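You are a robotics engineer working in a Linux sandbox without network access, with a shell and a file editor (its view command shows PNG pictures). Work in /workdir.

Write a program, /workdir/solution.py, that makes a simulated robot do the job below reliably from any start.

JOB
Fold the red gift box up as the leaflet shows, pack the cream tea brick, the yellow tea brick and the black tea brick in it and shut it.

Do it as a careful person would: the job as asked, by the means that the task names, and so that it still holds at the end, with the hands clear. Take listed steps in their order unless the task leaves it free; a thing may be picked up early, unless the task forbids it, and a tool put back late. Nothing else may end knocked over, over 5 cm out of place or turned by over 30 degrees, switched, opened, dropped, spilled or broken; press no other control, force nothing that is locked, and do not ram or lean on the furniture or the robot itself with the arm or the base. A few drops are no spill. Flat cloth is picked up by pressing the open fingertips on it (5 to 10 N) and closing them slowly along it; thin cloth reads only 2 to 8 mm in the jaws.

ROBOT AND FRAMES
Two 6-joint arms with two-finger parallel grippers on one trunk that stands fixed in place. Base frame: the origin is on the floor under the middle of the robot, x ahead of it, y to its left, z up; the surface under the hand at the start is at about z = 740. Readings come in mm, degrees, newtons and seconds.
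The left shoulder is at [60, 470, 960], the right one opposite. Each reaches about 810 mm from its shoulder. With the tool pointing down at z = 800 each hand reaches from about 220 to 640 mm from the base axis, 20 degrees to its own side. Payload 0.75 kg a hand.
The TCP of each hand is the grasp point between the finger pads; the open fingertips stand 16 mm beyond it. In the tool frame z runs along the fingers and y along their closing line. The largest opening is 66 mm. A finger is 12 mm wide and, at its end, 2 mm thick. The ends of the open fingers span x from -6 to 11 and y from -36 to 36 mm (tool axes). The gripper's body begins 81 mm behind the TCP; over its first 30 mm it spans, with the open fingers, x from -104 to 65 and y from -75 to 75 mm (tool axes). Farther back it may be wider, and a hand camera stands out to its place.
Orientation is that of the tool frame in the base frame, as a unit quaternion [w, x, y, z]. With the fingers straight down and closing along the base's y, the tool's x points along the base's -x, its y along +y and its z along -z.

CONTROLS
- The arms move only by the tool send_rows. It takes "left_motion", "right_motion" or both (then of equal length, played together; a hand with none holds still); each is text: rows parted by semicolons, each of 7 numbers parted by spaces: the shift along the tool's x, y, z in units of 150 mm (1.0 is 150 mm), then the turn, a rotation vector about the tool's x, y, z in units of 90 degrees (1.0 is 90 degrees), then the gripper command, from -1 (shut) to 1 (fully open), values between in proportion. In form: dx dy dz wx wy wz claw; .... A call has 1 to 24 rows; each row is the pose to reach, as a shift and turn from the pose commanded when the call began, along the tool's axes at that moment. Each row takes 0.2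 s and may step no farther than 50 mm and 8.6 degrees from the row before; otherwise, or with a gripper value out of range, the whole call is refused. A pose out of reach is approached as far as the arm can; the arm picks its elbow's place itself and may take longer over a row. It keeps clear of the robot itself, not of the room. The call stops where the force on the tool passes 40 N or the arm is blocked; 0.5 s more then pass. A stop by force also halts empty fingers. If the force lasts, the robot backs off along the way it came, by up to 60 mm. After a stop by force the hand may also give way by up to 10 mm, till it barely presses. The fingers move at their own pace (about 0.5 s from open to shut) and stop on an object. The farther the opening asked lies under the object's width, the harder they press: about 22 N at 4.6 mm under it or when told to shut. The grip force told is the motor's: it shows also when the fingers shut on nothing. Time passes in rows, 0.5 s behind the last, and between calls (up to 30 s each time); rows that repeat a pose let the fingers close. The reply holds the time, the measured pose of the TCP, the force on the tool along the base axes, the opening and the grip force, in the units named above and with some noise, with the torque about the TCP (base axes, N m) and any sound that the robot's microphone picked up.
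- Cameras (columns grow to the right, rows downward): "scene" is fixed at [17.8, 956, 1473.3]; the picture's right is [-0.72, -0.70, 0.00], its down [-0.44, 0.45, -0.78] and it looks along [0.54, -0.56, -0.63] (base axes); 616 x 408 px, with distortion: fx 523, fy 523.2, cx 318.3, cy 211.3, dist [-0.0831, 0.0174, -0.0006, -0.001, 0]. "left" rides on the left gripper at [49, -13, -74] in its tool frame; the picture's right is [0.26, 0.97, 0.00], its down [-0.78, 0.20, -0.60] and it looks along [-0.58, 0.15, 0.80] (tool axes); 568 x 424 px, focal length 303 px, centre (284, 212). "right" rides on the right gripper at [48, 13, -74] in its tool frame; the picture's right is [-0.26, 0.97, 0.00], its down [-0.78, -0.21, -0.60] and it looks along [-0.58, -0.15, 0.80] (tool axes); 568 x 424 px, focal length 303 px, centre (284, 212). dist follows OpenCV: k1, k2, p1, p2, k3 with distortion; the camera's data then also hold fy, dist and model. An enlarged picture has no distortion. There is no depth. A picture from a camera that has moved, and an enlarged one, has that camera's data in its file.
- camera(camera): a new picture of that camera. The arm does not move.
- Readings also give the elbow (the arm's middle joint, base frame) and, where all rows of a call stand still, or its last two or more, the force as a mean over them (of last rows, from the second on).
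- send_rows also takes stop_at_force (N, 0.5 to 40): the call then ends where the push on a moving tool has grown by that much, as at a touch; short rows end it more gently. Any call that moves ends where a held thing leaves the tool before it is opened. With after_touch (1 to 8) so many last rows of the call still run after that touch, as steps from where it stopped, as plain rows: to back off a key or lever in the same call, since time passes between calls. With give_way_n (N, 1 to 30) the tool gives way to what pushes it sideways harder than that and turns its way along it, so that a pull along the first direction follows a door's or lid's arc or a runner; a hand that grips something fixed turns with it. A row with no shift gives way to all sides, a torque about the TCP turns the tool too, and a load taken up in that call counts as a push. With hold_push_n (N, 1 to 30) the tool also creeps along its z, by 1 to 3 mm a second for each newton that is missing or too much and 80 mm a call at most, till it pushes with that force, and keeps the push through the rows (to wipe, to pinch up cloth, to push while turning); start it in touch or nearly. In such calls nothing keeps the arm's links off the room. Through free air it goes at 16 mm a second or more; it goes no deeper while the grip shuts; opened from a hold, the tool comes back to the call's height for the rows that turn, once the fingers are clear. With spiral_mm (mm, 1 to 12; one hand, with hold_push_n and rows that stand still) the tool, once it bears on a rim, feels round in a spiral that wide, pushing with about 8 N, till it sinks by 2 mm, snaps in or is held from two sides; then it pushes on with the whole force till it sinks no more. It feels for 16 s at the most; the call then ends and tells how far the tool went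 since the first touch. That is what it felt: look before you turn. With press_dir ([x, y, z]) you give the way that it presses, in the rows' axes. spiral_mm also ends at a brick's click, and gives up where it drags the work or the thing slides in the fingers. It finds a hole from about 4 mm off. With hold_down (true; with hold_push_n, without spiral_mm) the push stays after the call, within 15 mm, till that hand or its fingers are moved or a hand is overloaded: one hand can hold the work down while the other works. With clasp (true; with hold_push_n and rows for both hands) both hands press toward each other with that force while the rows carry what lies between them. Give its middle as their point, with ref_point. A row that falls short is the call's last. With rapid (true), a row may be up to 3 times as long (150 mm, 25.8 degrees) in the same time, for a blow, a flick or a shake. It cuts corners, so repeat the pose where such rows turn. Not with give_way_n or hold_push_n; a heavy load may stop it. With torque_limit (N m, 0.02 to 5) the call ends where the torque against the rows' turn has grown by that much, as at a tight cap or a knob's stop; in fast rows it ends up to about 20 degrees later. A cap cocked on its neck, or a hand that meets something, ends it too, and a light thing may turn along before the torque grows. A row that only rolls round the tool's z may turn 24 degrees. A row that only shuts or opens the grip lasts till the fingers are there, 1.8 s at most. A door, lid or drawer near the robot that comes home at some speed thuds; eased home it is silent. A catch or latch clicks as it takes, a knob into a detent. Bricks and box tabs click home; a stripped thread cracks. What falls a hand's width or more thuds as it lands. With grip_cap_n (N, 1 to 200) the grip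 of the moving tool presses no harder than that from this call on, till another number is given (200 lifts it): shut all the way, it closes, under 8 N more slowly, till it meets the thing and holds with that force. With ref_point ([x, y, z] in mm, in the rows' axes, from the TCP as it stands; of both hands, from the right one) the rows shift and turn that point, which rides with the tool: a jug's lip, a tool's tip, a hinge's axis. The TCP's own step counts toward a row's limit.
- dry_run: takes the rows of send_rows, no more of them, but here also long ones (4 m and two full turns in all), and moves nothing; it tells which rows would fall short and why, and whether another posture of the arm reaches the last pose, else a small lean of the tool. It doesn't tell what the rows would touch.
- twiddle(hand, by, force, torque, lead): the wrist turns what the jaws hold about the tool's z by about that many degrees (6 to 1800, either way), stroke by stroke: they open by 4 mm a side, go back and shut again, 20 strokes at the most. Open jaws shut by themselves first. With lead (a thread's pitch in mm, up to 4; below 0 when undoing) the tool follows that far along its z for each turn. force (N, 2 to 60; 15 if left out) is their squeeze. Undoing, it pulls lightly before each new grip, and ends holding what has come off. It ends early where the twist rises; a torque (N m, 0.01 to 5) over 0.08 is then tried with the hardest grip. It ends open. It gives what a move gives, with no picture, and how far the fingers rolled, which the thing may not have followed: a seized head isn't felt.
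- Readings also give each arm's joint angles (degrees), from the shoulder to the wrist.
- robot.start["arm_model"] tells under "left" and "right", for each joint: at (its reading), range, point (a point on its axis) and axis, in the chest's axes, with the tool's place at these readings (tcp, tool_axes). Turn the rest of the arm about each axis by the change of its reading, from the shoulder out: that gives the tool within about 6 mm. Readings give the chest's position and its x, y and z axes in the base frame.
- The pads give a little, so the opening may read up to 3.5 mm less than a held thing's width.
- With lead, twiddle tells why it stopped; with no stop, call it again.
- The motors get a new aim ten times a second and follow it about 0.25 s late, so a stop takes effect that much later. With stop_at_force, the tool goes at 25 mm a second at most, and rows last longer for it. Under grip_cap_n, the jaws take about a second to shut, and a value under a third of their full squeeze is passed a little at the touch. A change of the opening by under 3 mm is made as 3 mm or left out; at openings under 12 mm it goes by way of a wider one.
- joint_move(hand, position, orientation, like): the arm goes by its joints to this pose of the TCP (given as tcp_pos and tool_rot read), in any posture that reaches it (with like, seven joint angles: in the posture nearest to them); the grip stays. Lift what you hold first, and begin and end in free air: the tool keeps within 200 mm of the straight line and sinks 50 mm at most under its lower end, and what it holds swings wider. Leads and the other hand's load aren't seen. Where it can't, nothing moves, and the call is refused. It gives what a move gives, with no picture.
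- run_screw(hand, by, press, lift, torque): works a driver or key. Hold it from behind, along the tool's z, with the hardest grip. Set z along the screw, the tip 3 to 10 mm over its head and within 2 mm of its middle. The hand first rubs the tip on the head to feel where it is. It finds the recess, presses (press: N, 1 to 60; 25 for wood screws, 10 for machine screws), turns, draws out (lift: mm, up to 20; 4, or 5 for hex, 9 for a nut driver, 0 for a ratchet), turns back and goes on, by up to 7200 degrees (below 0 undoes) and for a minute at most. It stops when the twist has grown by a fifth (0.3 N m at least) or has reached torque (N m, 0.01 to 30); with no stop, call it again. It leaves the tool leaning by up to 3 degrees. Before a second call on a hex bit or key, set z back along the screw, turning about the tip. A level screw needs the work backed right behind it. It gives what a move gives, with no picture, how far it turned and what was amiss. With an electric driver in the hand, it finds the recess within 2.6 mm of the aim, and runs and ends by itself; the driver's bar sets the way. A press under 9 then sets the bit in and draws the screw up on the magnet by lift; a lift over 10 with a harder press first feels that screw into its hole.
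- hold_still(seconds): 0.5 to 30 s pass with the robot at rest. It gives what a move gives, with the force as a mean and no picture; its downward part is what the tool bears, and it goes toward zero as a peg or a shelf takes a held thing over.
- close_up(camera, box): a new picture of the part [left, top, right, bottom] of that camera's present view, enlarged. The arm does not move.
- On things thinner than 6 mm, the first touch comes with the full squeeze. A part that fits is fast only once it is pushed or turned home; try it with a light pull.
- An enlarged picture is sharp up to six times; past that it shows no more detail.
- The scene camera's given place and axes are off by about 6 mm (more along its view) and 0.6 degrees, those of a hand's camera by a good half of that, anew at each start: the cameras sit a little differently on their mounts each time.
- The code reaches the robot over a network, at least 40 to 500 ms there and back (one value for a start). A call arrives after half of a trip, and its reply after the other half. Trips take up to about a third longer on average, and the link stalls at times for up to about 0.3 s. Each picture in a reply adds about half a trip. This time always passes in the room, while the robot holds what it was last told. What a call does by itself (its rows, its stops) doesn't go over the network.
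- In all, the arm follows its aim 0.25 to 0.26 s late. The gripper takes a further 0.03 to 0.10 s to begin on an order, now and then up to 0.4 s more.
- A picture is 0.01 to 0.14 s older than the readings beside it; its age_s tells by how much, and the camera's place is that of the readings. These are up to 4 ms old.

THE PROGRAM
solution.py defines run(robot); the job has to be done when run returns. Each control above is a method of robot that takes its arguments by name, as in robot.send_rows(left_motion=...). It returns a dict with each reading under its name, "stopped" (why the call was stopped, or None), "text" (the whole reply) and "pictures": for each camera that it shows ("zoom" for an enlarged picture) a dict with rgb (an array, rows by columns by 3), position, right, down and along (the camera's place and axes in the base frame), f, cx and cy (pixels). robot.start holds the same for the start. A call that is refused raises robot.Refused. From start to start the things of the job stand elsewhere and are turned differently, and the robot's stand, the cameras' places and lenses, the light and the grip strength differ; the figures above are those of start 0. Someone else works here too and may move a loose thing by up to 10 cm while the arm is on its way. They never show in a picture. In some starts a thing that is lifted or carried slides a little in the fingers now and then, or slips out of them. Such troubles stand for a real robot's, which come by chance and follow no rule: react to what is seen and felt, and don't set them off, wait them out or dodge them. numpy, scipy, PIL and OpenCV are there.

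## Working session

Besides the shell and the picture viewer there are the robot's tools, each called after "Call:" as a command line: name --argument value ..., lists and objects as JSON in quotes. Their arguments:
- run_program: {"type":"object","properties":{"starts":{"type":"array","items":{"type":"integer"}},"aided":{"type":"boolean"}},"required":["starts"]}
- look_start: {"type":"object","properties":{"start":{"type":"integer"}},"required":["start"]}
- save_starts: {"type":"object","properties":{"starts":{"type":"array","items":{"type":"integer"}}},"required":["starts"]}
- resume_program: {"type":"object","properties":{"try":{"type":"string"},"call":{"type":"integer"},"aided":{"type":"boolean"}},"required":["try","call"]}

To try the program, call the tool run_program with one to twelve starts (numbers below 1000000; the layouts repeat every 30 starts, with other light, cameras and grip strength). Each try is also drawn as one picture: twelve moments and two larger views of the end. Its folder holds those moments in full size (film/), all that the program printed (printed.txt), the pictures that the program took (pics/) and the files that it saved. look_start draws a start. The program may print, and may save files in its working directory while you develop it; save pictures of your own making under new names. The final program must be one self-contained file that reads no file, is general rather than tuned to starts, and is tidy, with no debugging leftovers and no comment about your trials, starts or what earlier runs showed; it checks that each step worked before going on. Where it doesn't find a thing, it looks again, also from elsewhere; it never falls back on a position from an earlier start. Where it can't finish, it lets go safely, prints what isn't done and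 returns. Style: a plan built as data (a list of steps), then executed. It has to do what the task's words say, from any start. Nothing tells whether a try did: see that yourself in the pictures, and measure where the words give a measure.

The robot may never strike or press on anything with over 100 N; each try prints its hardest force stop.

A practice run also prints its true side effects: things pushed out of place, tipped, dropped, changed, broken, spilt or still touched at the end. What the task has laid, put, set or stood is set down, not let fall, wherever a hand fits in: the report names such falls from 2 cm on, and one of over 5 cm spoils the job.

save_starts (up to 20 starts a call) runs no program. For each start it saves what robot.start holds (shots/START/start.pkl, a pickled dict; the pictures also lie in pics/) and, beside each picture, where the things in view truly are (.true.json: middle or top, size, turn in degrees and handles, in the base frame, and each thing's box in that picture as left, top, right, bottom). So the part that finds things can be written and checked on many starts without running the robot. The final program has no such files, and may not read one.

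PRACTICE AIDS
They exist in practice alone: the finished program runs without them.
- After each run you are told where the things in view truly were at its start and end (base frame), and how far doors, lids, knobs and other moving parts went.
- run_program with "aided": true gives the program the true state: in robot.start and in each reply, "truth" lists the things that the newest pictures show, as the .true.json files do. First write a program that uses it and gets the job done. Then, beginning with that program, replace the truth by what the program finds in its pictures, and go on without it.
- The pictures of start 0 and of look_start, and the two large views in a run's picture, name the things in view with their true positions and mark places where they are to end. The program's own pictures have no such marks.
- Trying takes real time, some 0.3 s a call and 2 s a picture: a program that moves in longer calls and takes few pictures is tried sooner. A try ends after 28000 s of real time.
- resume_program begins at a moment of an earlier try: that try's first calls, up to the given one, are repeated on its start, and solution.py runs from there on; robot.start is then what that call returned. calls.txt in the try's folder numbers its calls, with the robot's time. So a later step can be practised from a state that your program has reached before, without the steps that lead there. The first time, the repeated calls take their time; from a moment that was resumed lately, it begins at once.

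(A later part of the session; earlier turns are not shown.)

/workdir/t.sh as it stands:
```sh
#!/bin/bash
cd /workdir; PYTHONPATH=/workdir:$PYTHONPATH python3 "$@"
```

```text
truly, at the start (base frame, mm): red gift box middle [442.0, 213.0, 741.0], turned -76.0 degrees; tea brick middle [473.0, -125.0, 749.0], turned 6.0 degrees; red gift box inside top [444.0, 214.0, 743.0], turned -76.0 degrees; tea brick middle [388.0, -179.0, 749.0], turned -164.0 degrees; tea brick middle [567.0, -118.0, 749.0], turned 17.0 degrees; red gift box front wall middle [361.0, 192.0, 741.0], turned to -0.0 degrees (shut 90.0, open 0.0); red gift box wall top middle [336.0, 186.0, 741.0], turned to -0.0 degrees (shut 90.0, open 0.0); red gift box inner wall middle [311.0, 180.0, 741.0], turned to -0.0 degrees (shut 90.0, open 0.0); red gift box left front ear middle [327.0, 312.0, 741.0], turned to -0.0 degrees (shut 90.0, open 0.0); red gift box left side middle [411.0, 333.0, 741.0], turned to 0.0 degrees (shut 90.0, open 0.0); red gift box right front ear middle [389.0, 72.0, 741.0], turned to -0.0 degrees (shut 90.0, open 0.0); red gift box back wall middle [524.0, 234.0, 741.0], turned to -0.0 degrees (shut 90.0, open 0.0); red gift box right side middle [473.0, 93.0, 741.0], turned to 0.0 degrees (shut 90.0, open 0.0); red gift box left back ear middle [492.0, 354.0, 741.0], turned to 0.0 degrees (shut 90.0, open 0.0); red gift box right back ear middle [554.0, 114.0, 741.0], turned to 0.0 degrees (shut 90.0, open 0.0); red gift box lid middle [600.0, 254.0, 741.0], turned to -0.0 degrees (shut 90.0, open 0.0)
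truly, at the end (base frame, mm): red gift box middle [402.0, -75.0, 741.0], turned 2.0 degrees; red gift box wall top middle [404.0, -134.0, 787.0], turned to 87.2 degrees (shut 90.0, open 0.0); red gift box left lid wing middle [306.0, -73.0, 770.0], turned to 92.8 degrees (shut 90.0, open 0.0); red gift box left side middle [301.0, -78.0, 764.0], turned to 90.4 degrees (shut 90.0, open 0.0); red gift box front wall middle [404.0, -137.0, 764.0], turned to 89.3 degrees (shut 90.0, open 0.0); red gift box lid flap middle [403.0, -125.0, 767.0], turned to 86.3 degrees (shut 90.0, open 0.0); red gift box inner wall middle [404.0, -130.0, 765.0], turned to 91.9 degrees (shut 90.0, open 0.0); red gift box lid middle [402.0, -68.0, 786.0], turned to 93.2 degrees (shut 90.0, open 0.0); red gift box back wall middle [400.0, -13.0, 764.0], turned to 87.2 degrees (shut 90.0, open 0.0); red gift box right side middle [503.0, -73.0, 764.0], turned to 90.9 degrees (shut 90.0, open 0.0)
truly, parts that move: red gift box front wall turns from 90 (shut) to 0 (open) degrees: -0 at the start, -0 to 90.6 on the way, 89.3 at the end; red gift box wall top turns from 90 (shut) to 0 (open) degrees: -0 at the start, -0 to 98.1 on the way, 87.2 at the end; red gift box inner wall turns from 90 (shut) to 0 (open) degrees: -0 at the start, -0 to 110 on the way, 91.9 at the end; red gift box left front ear turns from 90 (shut) to 0 (open) degrees: -0 at the start, -71.2 to 135.5 on the way, 89.6 at the end; red gift box left side turns from 90 (shut) to 0 (open) degrees: 0 at the start, -2.5 to 158.7 on the way, 90.4 at the end; red gift box right front ear turns from 90 (shut) to 0 (open) degrees: -0 at the start, -55.7 to 137.3 on the way, 89.6 at the end; red gift box back wall turns from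 90 (shut) to 0 (open) degrees: -0 at the start, -1.1 to 90.8 on the way, 87.2 at the end; red gift box right side turns from 90 (shut) to 0 (open) degrees: 0 at the start, -0.5 to 155.1 on the way, 90.9 at the end
The box is folded, packed and shut.

start 81: the program ran to its end; ended at 1711 s after 1009 calls; force stops 0; side effects: none; picture: runs/134_start81/film.png
truly, at the start (base frame, mm): red gift box middle [374.0, 186.0, 741.0], turned -10.0 degrees; tea brick middle [493.0, -176.0, 749.0], turned -2.0 degrees; red gift box inside top [375.0, 188.0, 743.0], turned -10.0 degrees; tea brick middle [249.0, -62.0, 749.0], turned -91.0 degrees; tea brick middle [433.0, -79.0, 749.0], turned 2.0 degrees; red gift box inner wall middle [350.0, 53.0, 741.0], turned to -0.0 degrees (shut 90.0, open 0.0); red gift box wall top middle [354.0, 78.0, 741.0], turned to -0.0 degrees (shut 90.0, open 0.0); red gift box back wall middle [390.0, 269.0, 741.0], turned to -0.0 degrees (shut 90.0, open 0.0); red gift box left side middle [252.0, 209.0, 741.0], turned to 0.0 degrees (shut 90.0, open 0.0); red gift box left back ear middle [268.0, 291.0, 741.0], turned to 0.0 degrees (shut 90.0, open 0.0); red gift box front wall middle [359.0, 103.0, 741.0], turned to -0.0 degrees (shut 90.0, open 0.0); red gift box lid middle [404.0, 347.0, 741.0], turned to -0.0 degrees (shut 90.0, open 0.0); red gift box left lid wing middle [293.0, 370.0, 741.0], turned to 0.0 degrees (shut 90.0, open 0.0); red gift box right front ear middle [481.0, 78.0, 741.0], turned to -0.0 degrees (shut 90.0, open 0.0); red gift box left front ear middle [237.0, 123.0, 741.0], turned to -0.0 degrees (shut 90.0, open 0.0); red gift box right back ear middle [511.0, 246.0, 741.0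], turned to 0.0 degrees (shut 90.0, open 0.0)
truly, at the end (base frame, mm): red gift box middle [396.0, -77.0, 741.0], turned 1.0 degrees; red gift box wall top middle [398.0, -136.0, 787.0], turned to 87.2 degrees (shut 90.0, open 0.0); red gift box left lid wing middle [299.0, -74.0, 770.0], turned to 88.8 degrees (shut 90.0, open 0.0); red gift box left side middle [295.0, -79.0, 764.0], turned to 89.3 degrees (shut 90.0, open 0.0); red gift box lid flap middle [397.0, -127.0, 768.0], turned to 86.5 degrees (shut 90.0, open 0.0); red gift box front wall middle [398.0, -139.0, 764.0], turned to 89.3 degrees (shut 90.0, open 0.0); red gift box inner wall middle [397.0, -132.0, 765.0], turned to 91.9 degrees (shut 90.0, open 0.0); red gift box lid middle [396.0, -70.0, 786.0], turned to 92.9 degrees (shut 90.0, open 0.0); red gift box back wall middle [395.0, -14.0, 764.0], turned to 87.2 degrees (shut 90.0, open 0.0); red gift box right side middle [498.0, -75.0, 764.0], turned to 89.8 degrees (shut 90.0, open 0.0); leaflet middle [716.0, 475.0, 873.0], turned -83.0 degrees
truly, parts that move: red gift box inner wall turns from 90 (shut) to 0 (open) degrees: -0 at the start, -0 to 109.6 on the way, 91.9 at the end; red gift box wall top turns from 90 (shut) to 0 (open) degrees: -0 at the start, -0 to 98.6 on the way, 87.2 at the end; red gift box back wall turns from 90 (shut) to 0 (open) degrees: -0 at the start, -1.2 to 91 on the way, 87.2 at the end; red gift box left side turns from 90 (shut) to 0 (open) degrees: 0 at the start, -1.5 to 158.8 on the way, 89.3 at the end; red gift box left back ear turns from 90 (shut) to 0 (open) degrees: 0 at the start, -71 to 172 on the way, 89.3 at the end; red gift box front wall turns from 90 (shut) to 0 (open) degrees: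 -0 at the start, -0 to 90.8 on the way, 89.3 at the end; red gift box lid turns from 90 (shut) to 0 (open) degrees: -0 at the start, -0 to 92.9 on the way, 92.9 at the end; red gift box left lid wing turns from 90 (shut) to 0 (open) degrees: 0 at the start, 0 to 172 on the way, 88.8 at the end
The box is folded, packed and shut.

start 82: the program ran to its end; ended at 1705 s after 1076 calls; force stops 0; side effects: none; picture: runs/134_start82/film.png
truly, at the start (base frame, mm): red gift box middle [422.0, 183.0, 741.0], turned -21.0 degrees; tea brick middle [403.0, -113.0, 749.0], turned 37.0 degrees; red gift box inside top [422.0, 184.0, 743.0], turned -21.0 degrees; tea brick middle [255.0, -137.0, 749.0], turned -111.0 degrees; tea brick middle [545.0, -61.0, 749.0], turned -109.0 degrees; red gift box back wall middle [451.0, 261.0, 741.0], turned to -0.0 degrees (shut 90.0, open 0.0); red gift box left back ear middle [335.0, 304.0, 741.0], turned to 0.0 degrees (shut 90.0, open 0.0); red gift box left side middle [305.0, 226.0, 741.0], turned to 0.0 degrees (shut 90.0, open 0.0); red gift box left lid wing middle [373.0, 378.0, 741.0], turned to 0.0 degrees (shut 90.0, open 0.0); red gift box inner wall middle [374.0, 56.0, 741.0], turned to -0.0 degrees (shut 90.0, open 0.0); red gift box lid middle [479.0, 335.0, 741.0], turned to -0.0 degrees (shut 90.0, open 0.0); red gift box front wall middle [392.0, 104.0, 741.0], turned to -0.0 degrees (shut 90.0, open 0.0); red gift box left front ear middle [275.0, 145.0, 741.0], turned to -0.0 degrees (shut 90.0, open 0.0); red gift box wall top middle [383.0, 79.0, 741.0], turned to -0.0 degrees (shut 90.0, open 0.0); red gift box right back ear middle [567.0, 217.0, 741.0], turned to 0.0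 degrees (shut 90.0, open 0.0); red gift box right side middle [538.0, 139.0, 741.0], turned to 0.0 degrees (shut 90.0, open 0.0)
truly, at the end (base frame, mm): red gift box middle [395.0, -74.0, 741.0], turned 0.0 degrees; red gift box wall top middle [395.0, -133.0, 787.0], turned to 86.8 degrees (shut 90.0, open 0.0); red gift box left lid wing middle [298.0, -70.0, 770.0], turned to 88.9 degrees (shut 90.0, open 0.0); red gift box left side middle [294.0, -75.0, 764.0], turned to 90.1 degrees (shut 90.0, open 0.0); red gift box lid flap middle [395.0, -125.0, 768.0], turned to 86.5 degrees (shut 90.0, open 0.0); red gift box front wall middle [395.0, -136.0, 764.0], turned to 89.3 degrees (shut 90.0, open 0.0); red gift box inner wall middle [395.0, -129.0, 765.0], turned to 92.3 degrees (shut 90.0, open 0.0); red gift box lid middle [395.0, -67.0, 786.0], turned to 93.0 degrees (shut 90.0, open 0.0); red gift box back wall middle [395.0, -12.0, 764.0], turned to 87.2 degrees (shut 90.0, open 0.0); red gift box right side middle [496.0, -74.0, 764.0], turned to 91.0 degrees (shut 90.0, open 0.0); leaflet middle [730.0, 504.0, 873.0], turned -89.0 degrees
truly, parts that move: red gift box back wall turns from 90 (shut) to 0 (open) degrees: -0 at the start, -1.4 to 90.7 on the way, 87.2 at the end; red gift box left back ear turns from 90 (shut) to 0 (open) degrees: 0 at the start, -71.4 to 172 on the way, 89.4 at the end; red gift box left side turns from 90 (shut) to 0 (open) degrees: 0 at the start, -2 to 158.9 on the way, 90.1 at the end; red gift box left lid wing turns from 90 (shut) to 0 (open) degrees: 0 at the start, 0 to 172 on the way, 88.9 at the end; red gift box inner wall turns from 90 (shut) to 0 (open) degrees: -0 at the start, -0 to 109.8 on the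 way, 92.3 at the end; red gift box lid turns from 90 (shut) to 0 (open) degrees: -0 at the start, -0 to 93 on the way, 93 at the end; red gift box front wall turns from 90 (shut) to 0 (open) degrees: -0 at the start, -0 to 90.6 on the way, 89.3 at the end; red gift box left front ear turns from 90 (shut) to 0 (open) degrees: -0 at the start, -71.4 to 136.4 on the way, 89.6 at the end
lay the second brick aside: the right hand does not hold what it should (opening 0 mm)
fold the left wing up: the check shows it not done
The box is folded, packed and shut.

start 86: the program ran to its end; ended at 1528 s after 965 calls; force stops 0; side effects: none; picture: runs/134_start86/film.png
truly, at the start (base frame, mm): red gift box middle [286.0, 126.0, 741.0], turned -99.0 degrees; tea brick middle [282.0, -67.0, 749.0], turned -17.0 degrees; red gift box inside top [288.0, 126.0, 743.0], turned -99.0 degrees; tea brick middle [506.0, -162.0, 749.0], turned 112.0 degrees; tea brick middle [302.0, -161.0, 749.0], turned 64.0 degrees; red gift box back wall middle [370.0, 114.0, 741.0], turned to -0.0 degrees (shut 90.0, open 0.0); red gift box left back ear middle [388.0, 236.0, 741.0], turned to 0.0 degrees (shut 90.0, open 0.0); red gift box lid middle [448.0, 102.0, 741.0], turned to -0.0 degrees (shut 90.0, open 0.0); red gift box left lid wing middle [468.0, 213.0, 741.0], turned to 0.0 degrees (shut 90.0, open 0.0); red gift box left side middle [305.0, 249.0, 741.0], turned to 0.0 degrees (shut 90.0, open 0.0); red gift box lid flap middle [521.0, 90.0, 741.0], turned to 0.0 degrees (shut 90.0, open 0.0); red gift box front wall middle [203.0, 139.0, 741.0], turned to -0.0 degrees (shut 90.0, open 0.0); red gift box right back ear middle [350.0, -9.0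, 741.0], turned to 0.0 degrees (shut 90.0, open 0.0); red gift box left front ear middle [219.0, 262.0, 741.0], turned to -0.0 degrees (shut 90.0, open 0.0); red gift box right lid wing middle [433.0, -11.0, 741.0], turned to 0.0 degrees (shut 90.0, open 0.0); red gift box right side middle [267.0, 4.0, 741.0], turned to 0.0 degrees (shut 90.0, open 0.0)
truly, at the end (base frame, mm): red gift box middle [399.0, -71.0, 741.0], turned 2.0 degrees; red gift box wall top middle [401.0, -129.0, 787.0], turned to 86.8 degrees (shut 90.0, open 0.0); red gift box left lid wing middle [301.0, -70.0, 770.0], turned to 88.7 degrees (shut 90.0, open 0.0); red gift box left side middle [297.0, -75.0, 764.0], turned to 90.4 degrees (shut 90.0, open 0.0); red gift box lid flap middle [400.0, -121.0, 768.0], turned to 86.6 degrees (shut 90.0, open 0.0); red gift box front wall middle [401.0, -133.0, 764.0], turned to 89.3 degrees (shut 90.0, open 0.0); red gift box inner wall middle [401.0, -126.0, 765.0], turned to 92.2 degrees (shut 90.0, open 0.0); red gift box lid middle [398.0, -64.0, 786.0], turned to 92.9 degrees (shut 90.0, open 0.0); leaflet middle [642.0, 492.0, 873.0], turned -95.0 degrees; red gift box back wall middle [396.0, -8.0, 764.0], turned to 87.2 degrees (shut 90.0, open 0.0); red gift box right side middle [500.0, -67.0, 764.0], turned to 90.7 degrees (shut 90.0, open 0.0)
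truly, parts that move: red gift box back wall turns from 90 (shut) to 0 (open) degrees: -0 at the start, -2.4 to 91 on the way, 87.2 at the end; red gift box left back ear turns from 90 (shut) to 0 (open) degrees: 0 at the start, -64.2 to 172 on the way, 89.4 at the end; red gift box lid turns from 90 (shut) to 0 (open) degrees: -0 at the start, -0 to 92.9 on the way, 92.9 at the end; red gift box left lid wing turns from 90 (shut) to 0 (open) degrees: 0 at the start, 0 to 172 on the way, 88.7 at the end; red gift box left side turns from 90 (shut) to 0 (open) degrees: 0 at the start, -0.7 to 156.8 on the way, 90.4 at the end; red gift box lid flap turns from 90 (shut) to 0 (open) degrees: 0 at the start, 0 to 106 on the way, 86.6 at the end; red gift box front wall turns from 90 (shut) to 0 (open) degrees: -0 at the start, -0 to 90.6 on the way, 89.3 at the end; red gift box right back ear turns from 90 (shut) to 0 (open) degrees: 0 at the start, -64.3 to 172 on the way, 89.4 at the end
The box is folded, packed and shut.

start 87: the program ran to its end; ended at 1820 s after 1016 calls; force stops 0; side effects: none; picture: runs/134_start87/film.png
truly, at the start (base frame, mm): red gift box middle [448.0, 191.0, 741.0], turned 44.0 degrees; tea brick middle [213.0, 66.0, 749.0], turned -14.0 degrees; red gift box inside top [447.0, 192.0, 743.0], turned 44.0 degrees; tea brick middle [271.0, -179.0, 749.0], turned 65.0 degrees; tea brick middle [442.0, -110.0, 749.0], turned -59.0 degrees; red gift box left front ear middle [419.0, 42.0, 741.0], turned to -0.0 degrees (shut 90.0, open 0.0); red gift box left back ear middle [301.0, 165.0, 741.0], turned to 0.0 degrees (shut 90.0, open 0.0); red gift box left side middle [359.0, 104.0, 741.0], turned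 to 0.0 degrees (shut 90.0, open 0.0); red gift box left lid wing middle [251.0, 231.0, 741.0], turned to 0.0 degrees (shut 90.0, open 0.0); red gift box back wall middle [390.0, 251.0, 741.0], turned to -0.0 degrees (shut 90.0, open 0.0); red gift box lid middle [335.0, 308.0, 741.0], turned to -0.0 degrees (shut 90.0, open 0.0); red gift box front wall middle [506.0, 130.0, 741.0], turned to -0.0 degrees (shut 90.0, open 0.0); red gift box lid flap middle [283.0, 362.0, 741.0], turned to 0.0 degrees (shut 90.0, open 0.0); red gift box wall top middle [524.0, 111.0, 741.0], turned to -0.0 degrees (shut 90.0, open 0.0); red gift box inner wall middle [542.0, 93.0, 741.0], turned to -0.0 degrees (shut 90.0, open 0.0); red gift box right back ear middle [479.0, 337.0, 741.0], turned to 0.0 degrees (shut 90.0, open 0.0)
truly, at the end (base frame, mm): red gift box middle [402.0, -77.0, 741.0], turned 0.0 degrees; red gift box wall top middle [402.0, -136.0, 787.0], turned to 87.2 degrees (shut 90.0, open 0.0); red gift box left lid wing middle [306.0, -74.0, 770.0], turned to 93.7 degrees (shut 90.0, open 0.0); red gift box left side middle [300.0, -78.0, 764.0], turned to 89.7 degrees (shut 90.0, open 0.0); red gift box lid flap middle [402.0, -127.0, 768.0], turned to 86.6 degrees (shut 90.0, open 0.0); red gift box front wall middle [402.0, -139.0, 764.0], turned to 89.3 degrees (shut 90.0, open 0.0); red gift box inner wall middle [402.0, -132.0, 765.0], turned to 91.9 degrees (shut 90.0, open 0.0); red gift box lid middle [402.0, -70.0, 786.0], turned to 92.9 degrees (shut 90.0, open 0.0); red gift box back wall middle [401.0, -15.0, 764.0], turned to 87.2 degrees (shut 90.0, open 0.0); red gift box right side middle [503.0, -76.0, 764.0], turned to 90.9 degrees (shut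 90.0, open 0.0); leaflet middle [673.0, 593.0, 873.0], turned -85.0 degrees; lid core middle [255.0, -530.0, 758.0], turned -84.0 degrees
truly, parts that move: red gift box left front ear turns from 90 (shut) to 0 (open) degrees: -0 at the start, -73.4 to 135.6 on the way, 89.6 at the end; red gift box left back ear turns from 90 (shut) to 0 (open) degrees: 0 at the start, -73.4 to 172 on the way, 89.4 at the end; red gift box left side turns from 90 (shut) to 0 (open) degrees: 0 at the start, -2 to 159.6 on the way, 89.7 at the end; red gift box left lid wing turns from 90 (shut) to 0 (open) degrees: 0 at the start, 0 to 172 on the way, 93.7 at the end; red gift box back wall turns from 90 (shut) to 0 (open) degrees: -0 at the start, -1.8 to 90.7 on the way, 87.2 at the end; red gift box lid turns from 90 (shut) to 0 (open) degrees: -0 at the start, -0 to 92.9 on the way, 92.9 at the end; red gift box front wall turns from 90 (shut) to 0 (open) degrees: -0 at the start, -0 to 90.8 on the way, 89.3 at the end; red gift box lid flap turns from 90 (shut) to 0 (open) degrees: 0 at the start, 0 to 110.4 on the way, 86.6 at the end
The box is folded, packed and shut.

start 89: the program ran to its end; ended at 2321 s after 1152 calls; force stops 0; side effects: none; picture: runs/134_start89/film.png
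truly, at the start (base frame, mm): red gift box middle [400.0, 256.0, 741.0], turned 40.0 degrees; tea brick middle [332.0, 32.0, 749.0], turned -36.0 degrees; red gift box inside top [399.0, 258.0, 743.0], turned 40.0 degrees; tea brick middle [430.0, -29.0, 749.0], turned 152.0 degrees; tea brick middle [240.0, -72.0, 749.0], turned 54.0 degrees; red gift box right back ear middle [441.0, 400.0, 741.0], turned to 0.0 degrees (shut 90.0, open 0.0); red gift box right side middle [495.0, 336.0, 741.0], turned to 0.0 degrees (shut 90.0, open 0.0); red gift box right lid wing middle [380.0, 456.0, 741.0], turned to 0.0 degrees (shut 90.0, open 0.0); red gift box back wall middle [346.0, 321.0, 741.0], turned to -0.0 degrees (shut 90.0, open 0.0); red gift box lid middle [295.0, 381.0, 741.0], turned to -0.0 degrees (shut 90.0, open 0.0); red gift box right front ear middle [551.0, 270.0, 741.0], turned to -0.0 degrees (shut 90.0, open 0.0); red gift box front wall middle [454.0, 192.0, 741.0], turned to -0.0 degrees (shut 90.0, open 0.0); red gift box lid flap middle [247.0, 438.0, 741.0], turned to 0.0 degrees (shut 90.0, open 0.0); red gift box wall top middle [471.0, 172.0, 741.0], turned to -0.0 degrees (shut 90.0, open 0.0); red gift box left back ear middle [251.0, 241.0, 741.0], turned to 0.0 degrees (shut 90.0, open 0.0); red gift box left front ear middle [361.0, 110.0, 741.0], turned to -0.0 degrees (shut 90.0, open 0.0)
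truly, at the end (base frame, mm): red gift box middle [402.0, -80.0, 741.0], turned 0.0 degrees; red gift box wall top middle [402.0, -139.0, 787.0], turned to 87.5 degrees (shut 90.0, open 0.0); red gift box left lid wing middle [305.0, -76.0, 770.0], turned to 90.5 degrees (shut 90.0, open 0.0); red gift box left side middle [300.0, -81.0, 764.0], turned to 89.7 degrees (shut 90.0, open 0.0); red gift box lid flap middle [402.0, -130.0, 768.0], turned to 86.4 degrees (shut 90.0, open 0.0); red gift box front wall middle [402.0, -142.0, 764.0], turned to 89.3 degrees (shut 90.0, open 0.0); red gift box inner wall middle [402.0, -135.0, 765.0], turned to 91.6 degrees (shut 90.0, open 0.0); red gift box lid middle [402.0, -73.0, 786.0], turned to 93.1 degrees (shut 90.0, open 0.0); red gift box back wall middle [401.0, -17.0, 764.0], turned to 87.2 degrees (shut 90.0, open 0.0); red gift box right side middle [503.0, -79.0, 764.0], turned to 90.0 degrees (shut 90.0, open 0.0); leaflet middle [720.0, 528.0, 873.0], turned -90.0 degrees
truly, parts that move: red gift box right back ear turns from 90 (shut) to 0 (open) degrees: 0 at the start, -55.5 to 172 on the way, 89.4 at the end; red gift box right side turns from 90 (shut) to 0 (open) degrees: 0 at the start, -2.7 to 154.4 on the way, 90 at the end; red gift box right lid wing turns from 90 (shut) to 0 (open) degrees: 0 at the start, 0 to 172 on the way, 93.1 at the end; red gift box back wall turns from 90 (shut) to 0 (open) degrees: -0 at the start, -1.2 to 90.7 on the way, 87.2 at the end; red gift box lid turns from 90 (shut) to 0 (open) degrees: -0 at the start, -0 to 93.1 on the way, 93.1 at the end; red gift box right front ear turns from 90 (shut) to 0 (open) degrees: -0 at the start, -55.6 to 136.8 on the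 way, 89.6 at the end; red gift box front wall turns from 90 (shut) to 0 (open) degrees: -0 at the start, -0 to 90.6 on the way, 89.3 at the end; red gift box lid flap turns from 90 (shut) to 0 (open) degrees: 0 at the start, 0 to 102.4 on the way, 86.4 at the end
calibrate the arms at the work place: the left hand does not hold what it should (opening 12 mm)
fold the left wing up: the check shows it not done
The box is folded, packed and shut.

start 90: the program ran to its end; ended at 1535 s after 968 calls; force stops 0; side effects: none; picture: runs/134_start90/film.png
truly, at the start (base frame, mm): red gift box middle [381.0, 175.0, 741.0], turned -75.0 degrees; tea brick middle [412.0, -17.0, 749.0], turned 132.0 degrees; red gift box inside top [383.0, 176.0, 743.0], turned -75.0 degrees; tea brick middle [529.0, -192.0, 749.0], turned -78.0 degrees; tea brick middle [541.0, -81.0, 749.0], turned -72.0 degrees; red gift box front wall middle [300.0, 154.0, 741.0], turned to -0.0 degrees (shut 90.0, open 0.0); red gift box back wall middle [463.0, 197.0, 741.0], turned to -0.0 degrees (shut 90.0, open 0.0); red gift box left side middle [350.0, 295.0, 741.0], turned to 0.0 degrees (shut 90.0, open 0.0); red gift box wall top middle [275.0, 147.0, 741.0], turned to -0.0 degrees (shut 90.0, open 0.0); red gift box left front ear middle [266.0, 273.0, 741.0], turned to -0.0 degrees (shut 90.0, open 0.0); red gift box left back ear middle [430.0, 317.0, 741.0], turned to 0.0 degrees (shut 90.0, open 0.0); red gift box inner wall middle [250.0, 140.0, 741.0], turned to -0.0 degrees (shut 90.0, open 0.0); red gift box right front ear middle [330.0, 33.0, 741.0], turned to -0.0 degrees (shut 90.0, open 0.0); red gift box right side middle [413.0, 55.0, 741.0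], turned to 0.0 degrees (shut 90.0, open 0.0); red gift box lid middle [539.0, 217.0, 741.0], turned to -0.0 degrees (shut 90.0, open 0.0); red gift box right back ear middle [494.0, 77.0, 741.0], turned to 0.0 degrees (shut 90.0, open 0.0)
truly, at the end (base frame, mm): red gift box middle [403.0, -70.0, 741.0], turned 1.0 degrees; red gift box wall top middle [404.0, -128.0, 787.0], turned to 87.9 degrees (shut 90.0, open 0.0); red gift box left lid wing middle [306.0, -66.0, 770.0], turned to 88.9 degrees (shut 90.0, open 0.0); red gift box left side middle [302.0, -71.0, 764.0], turned to 90.4 degrees (shut 90.0, open 0.0); red gift box lid flap middle [403.0, -120.0, 768.0], turned to 86.6 degrees (shut 90.0, open 0.0); red gift box front wall middle [404.0, -132.0, 764.0], turned to 89.3 degrees (shut 90.0, open 0.0); red gift box inner wall middle [403.0, -124.0, 765.0], turned to 91.2 degrees (shut 90.0, open 0.0); red gift box lid middle [403.0, -63.0, 786.0], turned to 92.9 degrees (shut 90.0, open 0.0); red gift box back wall middle [402.0, -7.0, 764.0], turned to 87.2 degrees (shut 90.0, open 0.0); red gift box right side middle [504.0, -69.0, 764.0], turned to 90.9 degrees (shut 90.0, open 0.0)
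truly, parts that move: red gift box front wall turns from 90 (shut) to 0 (open) degrees: -0 at the start, -0 to 90.8 on the way, 89.3 at the end; red gift box back wall turns from 90 (shut) to 0 (open) degrees: -0 at the start, -1.1 to 90.6 on the way, 87.2 at the end; red gift box left side turns from 90 (shut) to 0 (open) degrees: 0 at the start, -0.3 to 155.4 on the way, 90.4 at the end; red gift box wall top turns from 90 (shut) to 0 (open) degrees: -0 at the start, -0 to 98.7 on the way, 87.9 at the end; red gift box left front ear turns from 90 (shut) to 0 (open) degrees: -0 at the start, -57.9 to 136.6 on the way, 89.6 at the end; red gift box left back ear turns from 90 (shut) to 0 (open) degrees: 0 at the start, -57.9 to 172 on the way, 89.4 at the end; red gift box inner wall turns from 90 (shut) to 0 (open) degrees: -0 at the start, -0 to 110.4 on the way, 91.2 at the end; red gift box right front ear turns from 90 (shut) to 0 (open) degrees: -0 at the start, -66.3 to 136 on the way, 89.6 at the end
The box is folded, packed and shut.

start 103: the program ran to its end; ended at 1732 s after 1036 calls; force stops 0; side effects: none; picture: runs/134_start103/film.png
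truly, at the start (base frame, mm): red gift box middle [295.0, 214.0, 741.0], turned 11.0 degrees; tea brick middle [382.0, -250.0, 749.0], turned -97.0 degrees; red gift box inside top [295.0, 216.0, 743.0], turned 11.0 degrees; tea brick middle [337.0, -158.0, 749.0], turned -96.0 degrees; tea brick middle [402.0, 14.0, 749.0], turned 14.0 degrees; red gift box inner wall middle [321.0, 81.0, 741.0], turned to -0.0 degrees (shut 90.0, open 0.0); red gift box wall top middle [316.0, 106.0, 741.0], turned to -0.0 degrees (shut 90.0, open 0.0); red gift box right side middle [417.0, 238.0, 741.0], turned to 0.0 degrees (shut 90.0, open 0.0); red gift box right front ear middle [433.0, 152.0, 741.0], turned to -0.0 degrees (shut 90.0, open 0.0); red gift box front wall middle [311.0, 132.0, 741.0], turned to -0.0 degrees (shut 90.0, open 0.0); red gift box left front ear middle [190.0, 106.0, 741.0], turned to -0.0 degrees (shut 90.0, open 0.0); red gift box right back ear middle [401.0, 320.0, 741.0], turned to 0.0 degrees (shut 90.0, open 0.0); red gift box back wall middle [280.0, 297.0, 741.0], turned to -0.0 degrees (shut 90.0, open 0.0); red gift box right lid wing middle [376.0, 399.0, 741.0], turned to 0.0 degrees (shut 90.0, open 0.0); red gift box lid middle [265.0, 375.0, 741.0], turned to -0.0 degrees (shut 90.0, open 0.0); red gift box lid flap middle [251.0, 448.0, 741.0], turned to 0.0 degrees (shut 90.0, open 0.0)
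truly, at the end (base frame, mm): red gift box middle [401.0, -81.0, 741.0], turned 1.0 degrees; red gift box wall top middle [402.0, -139.0, 787.0], turned to 80.7 degrees (shut 90.0, open 0.0); red gift box left lid wing middle [305.0, -77.0, 770.0], turned to 91.9 degrees (shut 90.0, open 0.0); red gift box left side middle [300.0, -82.0, 764.0], turned to 90.5 degrees (shut 90.0, open 0.0); red gift box lid flap middle [402.0, -131.0, 768.0], turned to 86.7 degrees (shut 90.0, open 0.0); red gift box front wall middle [402.0, -142.0, 764.0], turned to 89.4 degrees (shut 90.0, open 0.0); red gift box inner wall middle [402.0, -135.0, 766.0], turned to 98.3 degrees (shut 90.0, open 0.0); red gift box lid middle [401.0, -73.0, 786.0], turned to 92.8 degrees (shut 90.0, open 0.0); red gift box back wall middle [401.0, -18.0, 764.0], turned to 87.2 degrees (shut 90.0, open 0.0); red gift box right side middle [502.0, -79.0, 764.0], turned to 91.3 degrees (shut 90.0, open 0.0); leaflet middle [675.0, 517.0, 873.0], turned -84.0 degrees
truly, parts that move: red gift box inner wall turns from 90 (shut) to 0 (open) degrees: -0 at the start, -0 to 110.7 on the way, 98.3 at the end; red gift box wall top turns from 90 (shut) to 0 (open) degrees: -0 at the start, -0 to 98.5 on the way, 80.7 at the end; red gift box right side turns from 90 (shut) to 0 (open) degrees: 0 at the start, -1.9 to 158 on the way, 91.3 at the end; red gift box right front ear turns from 90 (shut) to 0 (open) degrees: -0 at the start, -67.9 to 135.7 on the way, 89.6 at the end; red gift box front wall turns from 90 (shut) to 0 (open) degrees: -0 at the start, -0 to 90.6 on the way, 89.4 at the end; red gift box left front ear turns from 90 (shut) to 0 (open) degrees: -0 at the start, -71.2 to 136.1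 on the way, 89.6 at the end; red gift box right back ear turns from 90 (shut) to 0 (open) degrees: 0 at the start, -67.9 to 172 on the way, 89.4 at the end; red gift box back wall turns from 90 (shut) to 0 (open) degrees: -0 at the start, -1.2 to 91 on the way, 87.2 at the end
The box is folded, packed and shut.

start 91: the program ran to its end; ended at 1693 s after 978 calls; force stops 0; side effects: none; picture: runs/134_start91/film.png
truly, at the start (base frame, mm): red gift box middle [387.0, 236.0, 741.0], turned -19.0 degrees; tea brick middle [407.0, -145.0, 749.0], turned -125.0 degrees; red gift box inside top [388.0, 238.0, 743.0], turned -19.0 degrees; tea brick middle [345.0, -17.0, 749.0], turned 58.0 degrees; tea brick middle [541.0, -52.0, 749.0], turned -76.0 degrees; red gift box front wall middle [360.0, 157.0, 741.0], turned to -0.0 degrees (shut 90.0, open 0.0); red gift box wall top middle [351.0, 132.0, 741.0], turned to -0.0 degrees (shut 90.0, open 0.0); red gift box inner wall middle [343.0, 108.0, 741.0], turned to -0.0 degrees (shut 90.0, open 0.0); red gift box left side middle [270.0, 277.0, 741.0], turned to 0.0 degrees (shut 90.0, open 0.0); red gift box back wall middle [415.0, 316.0, 741.0], turned to -0.0 degrees (shut 90.0, open 0.0); red gift box left front ear middle [242.0, 195.0, 741.0], turned to -0.0 degrees (shut 90.0, open 0.0); red gift box right side middle [505.0, 196.0, 741.0], turned to 0.0 degrees (shut 90.0, open 0.0); red gift box right front ear middle [476.0, 114.0, 741.0], turned to -0.0 degrees (shut 90.0, open 0.0); red gift box left back ear middle [298.0, 356.0, 741.0], turned to 0.0 degrees (shut 90.0, open 0.0); red gift box right back ear middle [532.0, 275.0, 741.0], turned to 0.0 degrees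 (shut 90.0, open 0.0); red gift box lid middle [441.0, 391.0, 741.0], turned to -0.0 degrees (shut 90.0, open 0.0)
truly, at the end (base frame, mm): red gift box middle [399.0, -73.0, 741.0], turned 1.0 degrees; red gift box wall top middle [399.0, -132.0, 787.0], turned to 82.4 degrees (shut 90.0, open 0.0); red gift box left lid wing middle [301.0, -70.0, 770.0], turned to 88.8 degrees (shut 90.0, open 0.0); red gift box left side middle [297.0, -74.0, 764.0], turned to 89.9 degrees (shut 90.0, open 0.0); red gift box lid flap middle [399.0, -124.0, 768.0], turned to 86.4 degrees (shut 90.0, open 0.0); red gift box front wall middle [399.0, -135.0, 764.0], turned to 89.4 degrees (shut 90.0, open 0.0); red gift box inner wall middle [399.0, -128.0, 765.0], turned to 96.7 degrees (shut 90.0, open 0.0); red gift box lid middle [399.0, -66.0, 786.0], turned to 93.1 degrees (shut 90.0, open 0.0); red gift box back wall middle [398.0, -11.0, 764.0], turned to 87.2 degrees (shut 90.0, open 0.0); red gift box right side middle [500.0, -72.0, 764.0], turned to 91.1 degrees (shut 90.0, open 0.0)
truly, parts that move: red gift box front wall turns from 90 (shut) to 0 (open) degrees: -0 at the start, -0 to 90.6 on the way, 89.4 at the end; red gift box wall top turns from 90 (shut) to 0 (open) degrees: -0 at the start, -0 to 98.6 on the way, 82.4 at the end; red gift box inner wall turns from 90 (shut) to 0 (open) degrees: -0 at the start, -0 to 110 on the way, 96.7 at the end; red gift box left side turns from 90 (shut) to 0 (open) degrees: 0 at the start, -1.7 to 157.5 on the way, 89.9 at the end; red gift box back wall turns from 90 (shut) to 0 (open) degrees: -0 at the start, -1.1 to 91 on the way, 87.2 at the end; red gift box left front ear turns from 90 (shut) to 0 (open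) degrees: -0 at the start, -66.4 to 135.9 on the way, 89.6 at the end; red gift box right side turns from 90 (shut) to 0 (open) degrees: 0 at the start, -0.3 to 157.9 on the way, 91.1 at the end; red gift box right front ear turns from 90 (shut) to 0 (open) degrees: -0 at the start, -66.7 to 136.2 on the way, 89.6 at the end
The box is folded, packed and shut.
```

```bash
cd /workdir && mkdir -p snap/134 && cp solution.py snap/134/ && cp -r src snap/134/ && cat src/[a-k]_*.py | cmp - solution.py && echo same && cat tmp/inside.py && ./t.sh tmp/inside.py 134 && cp tmp/a.png tmp/inside_134.png
```

```text
same
from dev import *
# for each start of a run: the picture of the brick check (the right hand's 7th last... found by the gap pattern) and the shut box
ims=[]
for d in sorted(glob.glob('/workdir/runs/'+sys.argv[1]+'_start*')):
    fs=sorted(glob.glob(d+'/pics/*.png'),key=lambda f:int(os.path.basename(f).split('_')[0]))
    hands=[f for f in fs if 'scene' not in f]
    rs=[f for f in fs if 'right' in f]
    for f in (rs[-7],hands[-2]):
        im=np.asarray(Image.open(f).convert('RGB')).copy()[:330,100:500]; im=np.uint8(255*np.clip(im/np.percentile(im,99.5),0,1)**.8); cv2.putText(im,d.split('_start')[1]+' '+os.path.basename(f),(4,320),0,.8,(255,255,0),2); ims.append(im)
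mosaic(ims,6,scale=.6)
```

View /workdir/tmp/inside_134.png

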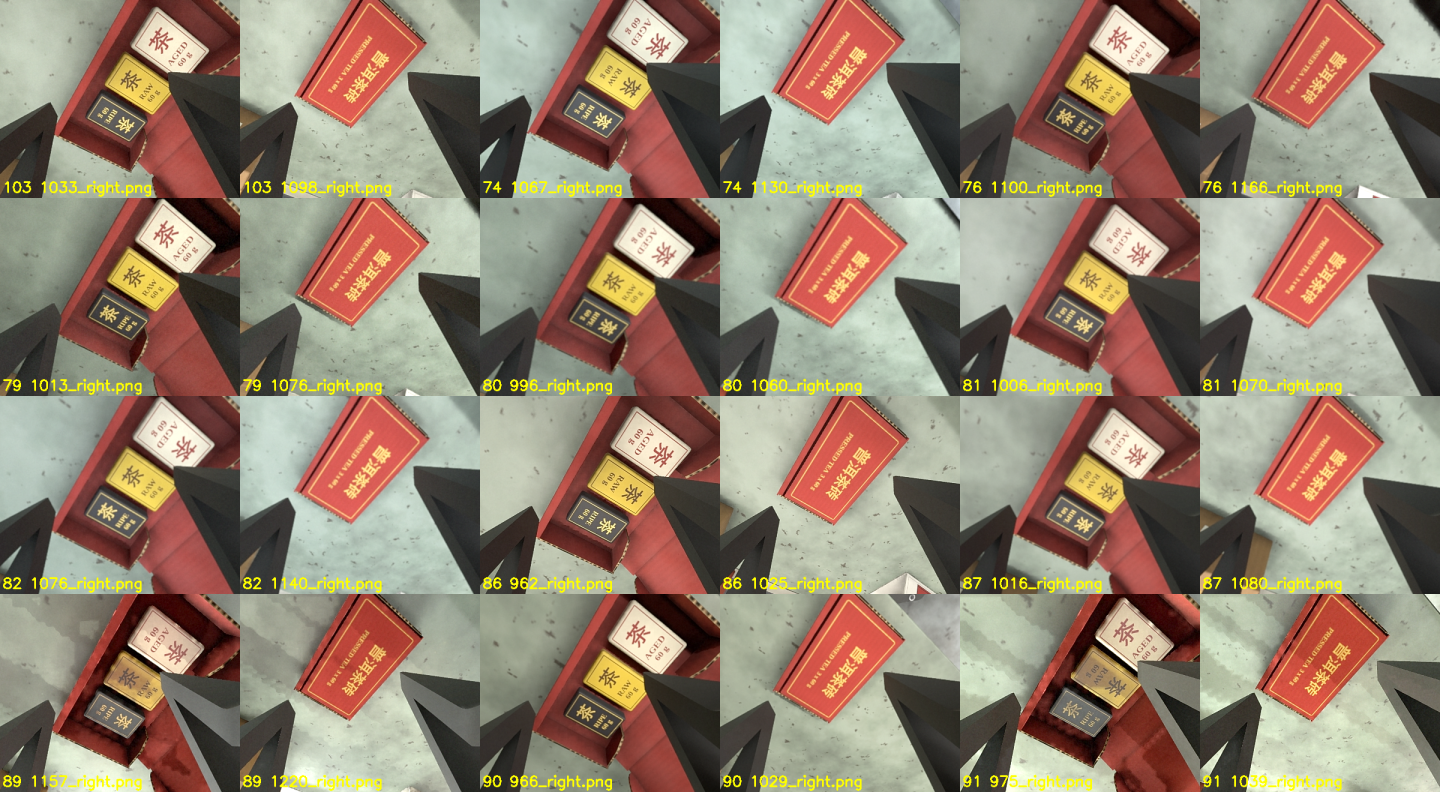

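```bash
cd /workdir && cmp solution.py snap/134/solution.py && echo same && wc -l solution.py && python3 -m py_compile solution.py && grep -nE "open\(|truth|pickle|imwrite|\.save\(|np\.load|TODO|debug" solution.py | head; sed -n 1,60p solution.py; tail -n 110 solution.py
```

```text
same
2413 solution.py
"""Folds the red gift box, packs the three tea bricks and shuts the lid.

The arms are soft and read some degrees off, so both are first calibrated on the flat blank, and a hand looks at
the box again just before it touches it. PLAN, at the end of the file, lists the steps; each is checked in pictures.
"""
import re
from collections import Counter, namedtuple
from contextlib import suppress
from copy import copy
from functools import partial
from itertools import product

import cv2
import numpy as np
from scipy import linalg, optimize
from scipy.spatial.transform import Rotation

U, V, UP = np.eye(3)


class Trouble(Exception):
    """Something that keeps a step from going on."""


class Shortfall(Trouble):
    """The robot did not take a hand all the way that was asked."""


# ---------------------------------------------------------------- rigid poses

def unit(v):
    v = np.asarray(v, float)
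    return v / np.linalg.norm(v)


def rot(axis, degrees):
    return cv2.Rodrigues(unit(axis) * np.radians(degrees))[0]


def spin(axis, degrees):
    """A turn about the x (0), y (1) or z (2) axis."""
    c, s = np.cos(np.radians(degrees)), np.sin(np.radians(degrees))
    i, j = (axis + 1) % 3, (axis + 2) % 3
    R = np.eye(3)
    R[i, i], R[i, j], R[j, i], R[j, j] = c, -s, s, c
    return R


def pose(R=None, p=(0, 0, 0)):
    T = np.eye(4)
    if R is not None:
        T[:3, :3] = R
    T[:3, 3] = p
    return T


def shift(by):
    return pose(None, by)


# A step: its name, where the box must lie, what to do, the range of angles for each fold that shows it done,
# and a further check if it needs one.
Step = namedtuple("Step", "what place act folds done", defaults=({}, None))


def make_plan():
    plan = [Step("find the blank", None, get_bearings)]
    plan += [Step(f"lay the {nth} brick aside", None, lay_aside, {}, lambda rig, rest=rest: len(strays(rig)) <= rest)
             for nth, rest in (("first", 2), ("second", 1), ("third", 0))]
    plan += [Step("calibrate the arms at the work place", SIDES, calibrate)]
    for side in HANDS:
        name = side + " side"
        plan += [Step(f"start the {name}", SIDES, partial(start_side, side=side), {name: (6, 110)})]
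    for side in HANDS:
        name = side + " side"
        act = partial(sweep, hand=side, name=name, top=158, radius=35, along=0 * V, holder=mirrored(SIDE_HOLD, side))
        plan += [Step(f"fold the {name} up", SIDES, act, {name: (82, 100)})]
    for side in HANDS:
        holder = mirrored(EAR_HOLD, side)
        plan += [Step(f"turn the {side} {end} ear in", SIDES, partial(turn_ear, side=side, end=end, holder=holder),
                      {f"{side} {end} ear": (66, 105)}) for end in ("front", "back")]
        plan += [Step(f"square the {side} back ear", SIDES, partial(flatten_ear, side=side, holder=holder),
                      {side + " back ear": (85, 105)})]
    plan += [Step("start the front wall", FRONT, partial(start_crease, crease="front", top=32, side="left", holder=FRONT_HOLD),
                  {"front": (3.5, 110)}),
             Step("bend the inner wall", FRONT, partial(kink, holder=KINK_HOLD), {"top": (42, 110)}),
             Step("lock the front wall", FRONT, partial(lock_front, holder=FLOOR_HOLD),
                  {"front": (80, 100), "top": (80, 100), "inner": (80, 100)}, lambda rig: "inner" not in rig.belief.free),
             Step("start the lid", WINGS, partial(start_crease, crease="lid", top=33, side="right", holder=LID_HOLD),
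                  {"lid": (3.5, 60)})]
    for side in HANDS:
        name = side + " wing"
        act = partial(sweep, hand=OTHER[side], name=name, top=178, radius=27, along=12 * V, holder=mirrored(WING_HOLD, side))
        plan += [Step(f"fold the {name} up", WINGS, act, {name: (86, 105)})]
    act = partial(sweep, hand="left", name="flap", top=100, radius=27, along=0 * U, holder=FLAP_HOLD)
    plan += [Step("fold the flap up", LID, act, {"flap": (35, 100)}),
             Step("raise the back wall", LID, partial(raise_back, holder=WALL_HOLD), {"back": (25, 100), "lid": (10, 100)})]
    plan += [Step(f"pack the {colour} brick", LID, partial(pack, colour=colour), {}, partial(is_packed, colour=colour))
             for colour in COLOURS]
    plan += [Step("check the bricks", LID, count_bricks, {}, lambda rig: all(is_packed(rig, colour) for colour in COLOURS)),
             Step("tuck the lid in", LID, partial(shut, holder=WALL_HOLD),
                  {"back": (80, 98), "lid": (79, 102), "flap": (50, 125)}),
             Step("press the lid flush", LID, press_flush, {"back": (82, 98), "lid": (85, 102)})]
    return plan


PLAN = make_plan()
TRIES = 6


def loosen(rig, hand):
    arm = rig.arms[hand]
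    if arm.width > 0.5 or arm.opening > 0:
        rig.go(hand, [Way(arm.goal, arm.width + 30)] * 2, cap=NO_CAP)


def back_off(rig, hand):
    if rig.arms[hand].tip[2] < rig.belief.table + 150:
        withdraw(rig, hand, 70)


def let_go(rig):
    """Opens the fingers a little and takes both hands back and up, out of the work."""
    for hand in reversed(HANDS):
        for move in (loosen, back_off, partial(rise, least=190)):
            try:
                move(rig, hand)
            except Trouble as trouble:
                print(f"the {hand} hand could not back off: {trouble}")
        rig.arms[hand].pressing = 0.0


def is_done(rig, step):
    angles = rig.belief.angles
    folded = all(low <= angles[fold] <= high for fold, (low, high) in step.folds.items())
    return folded and (step.done is None or step.done(rig))


def attempt(rig, step, again):
    if again and step.place is not None:
        survey(rig, step.folds)
        if step.folds and is_done(rig, step):
            return True
    if step.place is not None:
        bring(rig, step.place)
    step.act(rig)
    if step.folds:
        survey(rig, step.folds)
    return is_done(rig, step)


def carry_out(rig, step):
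    for count in range(TRIES):
        try:
            if attempt(rig, step, count > 0):
                return True
            print(f"{step.what}: the check shows it not done")
        except Trouble as trouble:
            print(f"{step.what}: {trouble}")
            let_go(rig)
    return False


def run(robot):
    rig = Rig(robot)
    for number, step in enumerate(PLAN):
        if not carry_out(rig, step):
            print("Not done:", "; ".join(left.what for left in PLAN[number:]))
            return
    print("The box is folded, packed and shut.")
```

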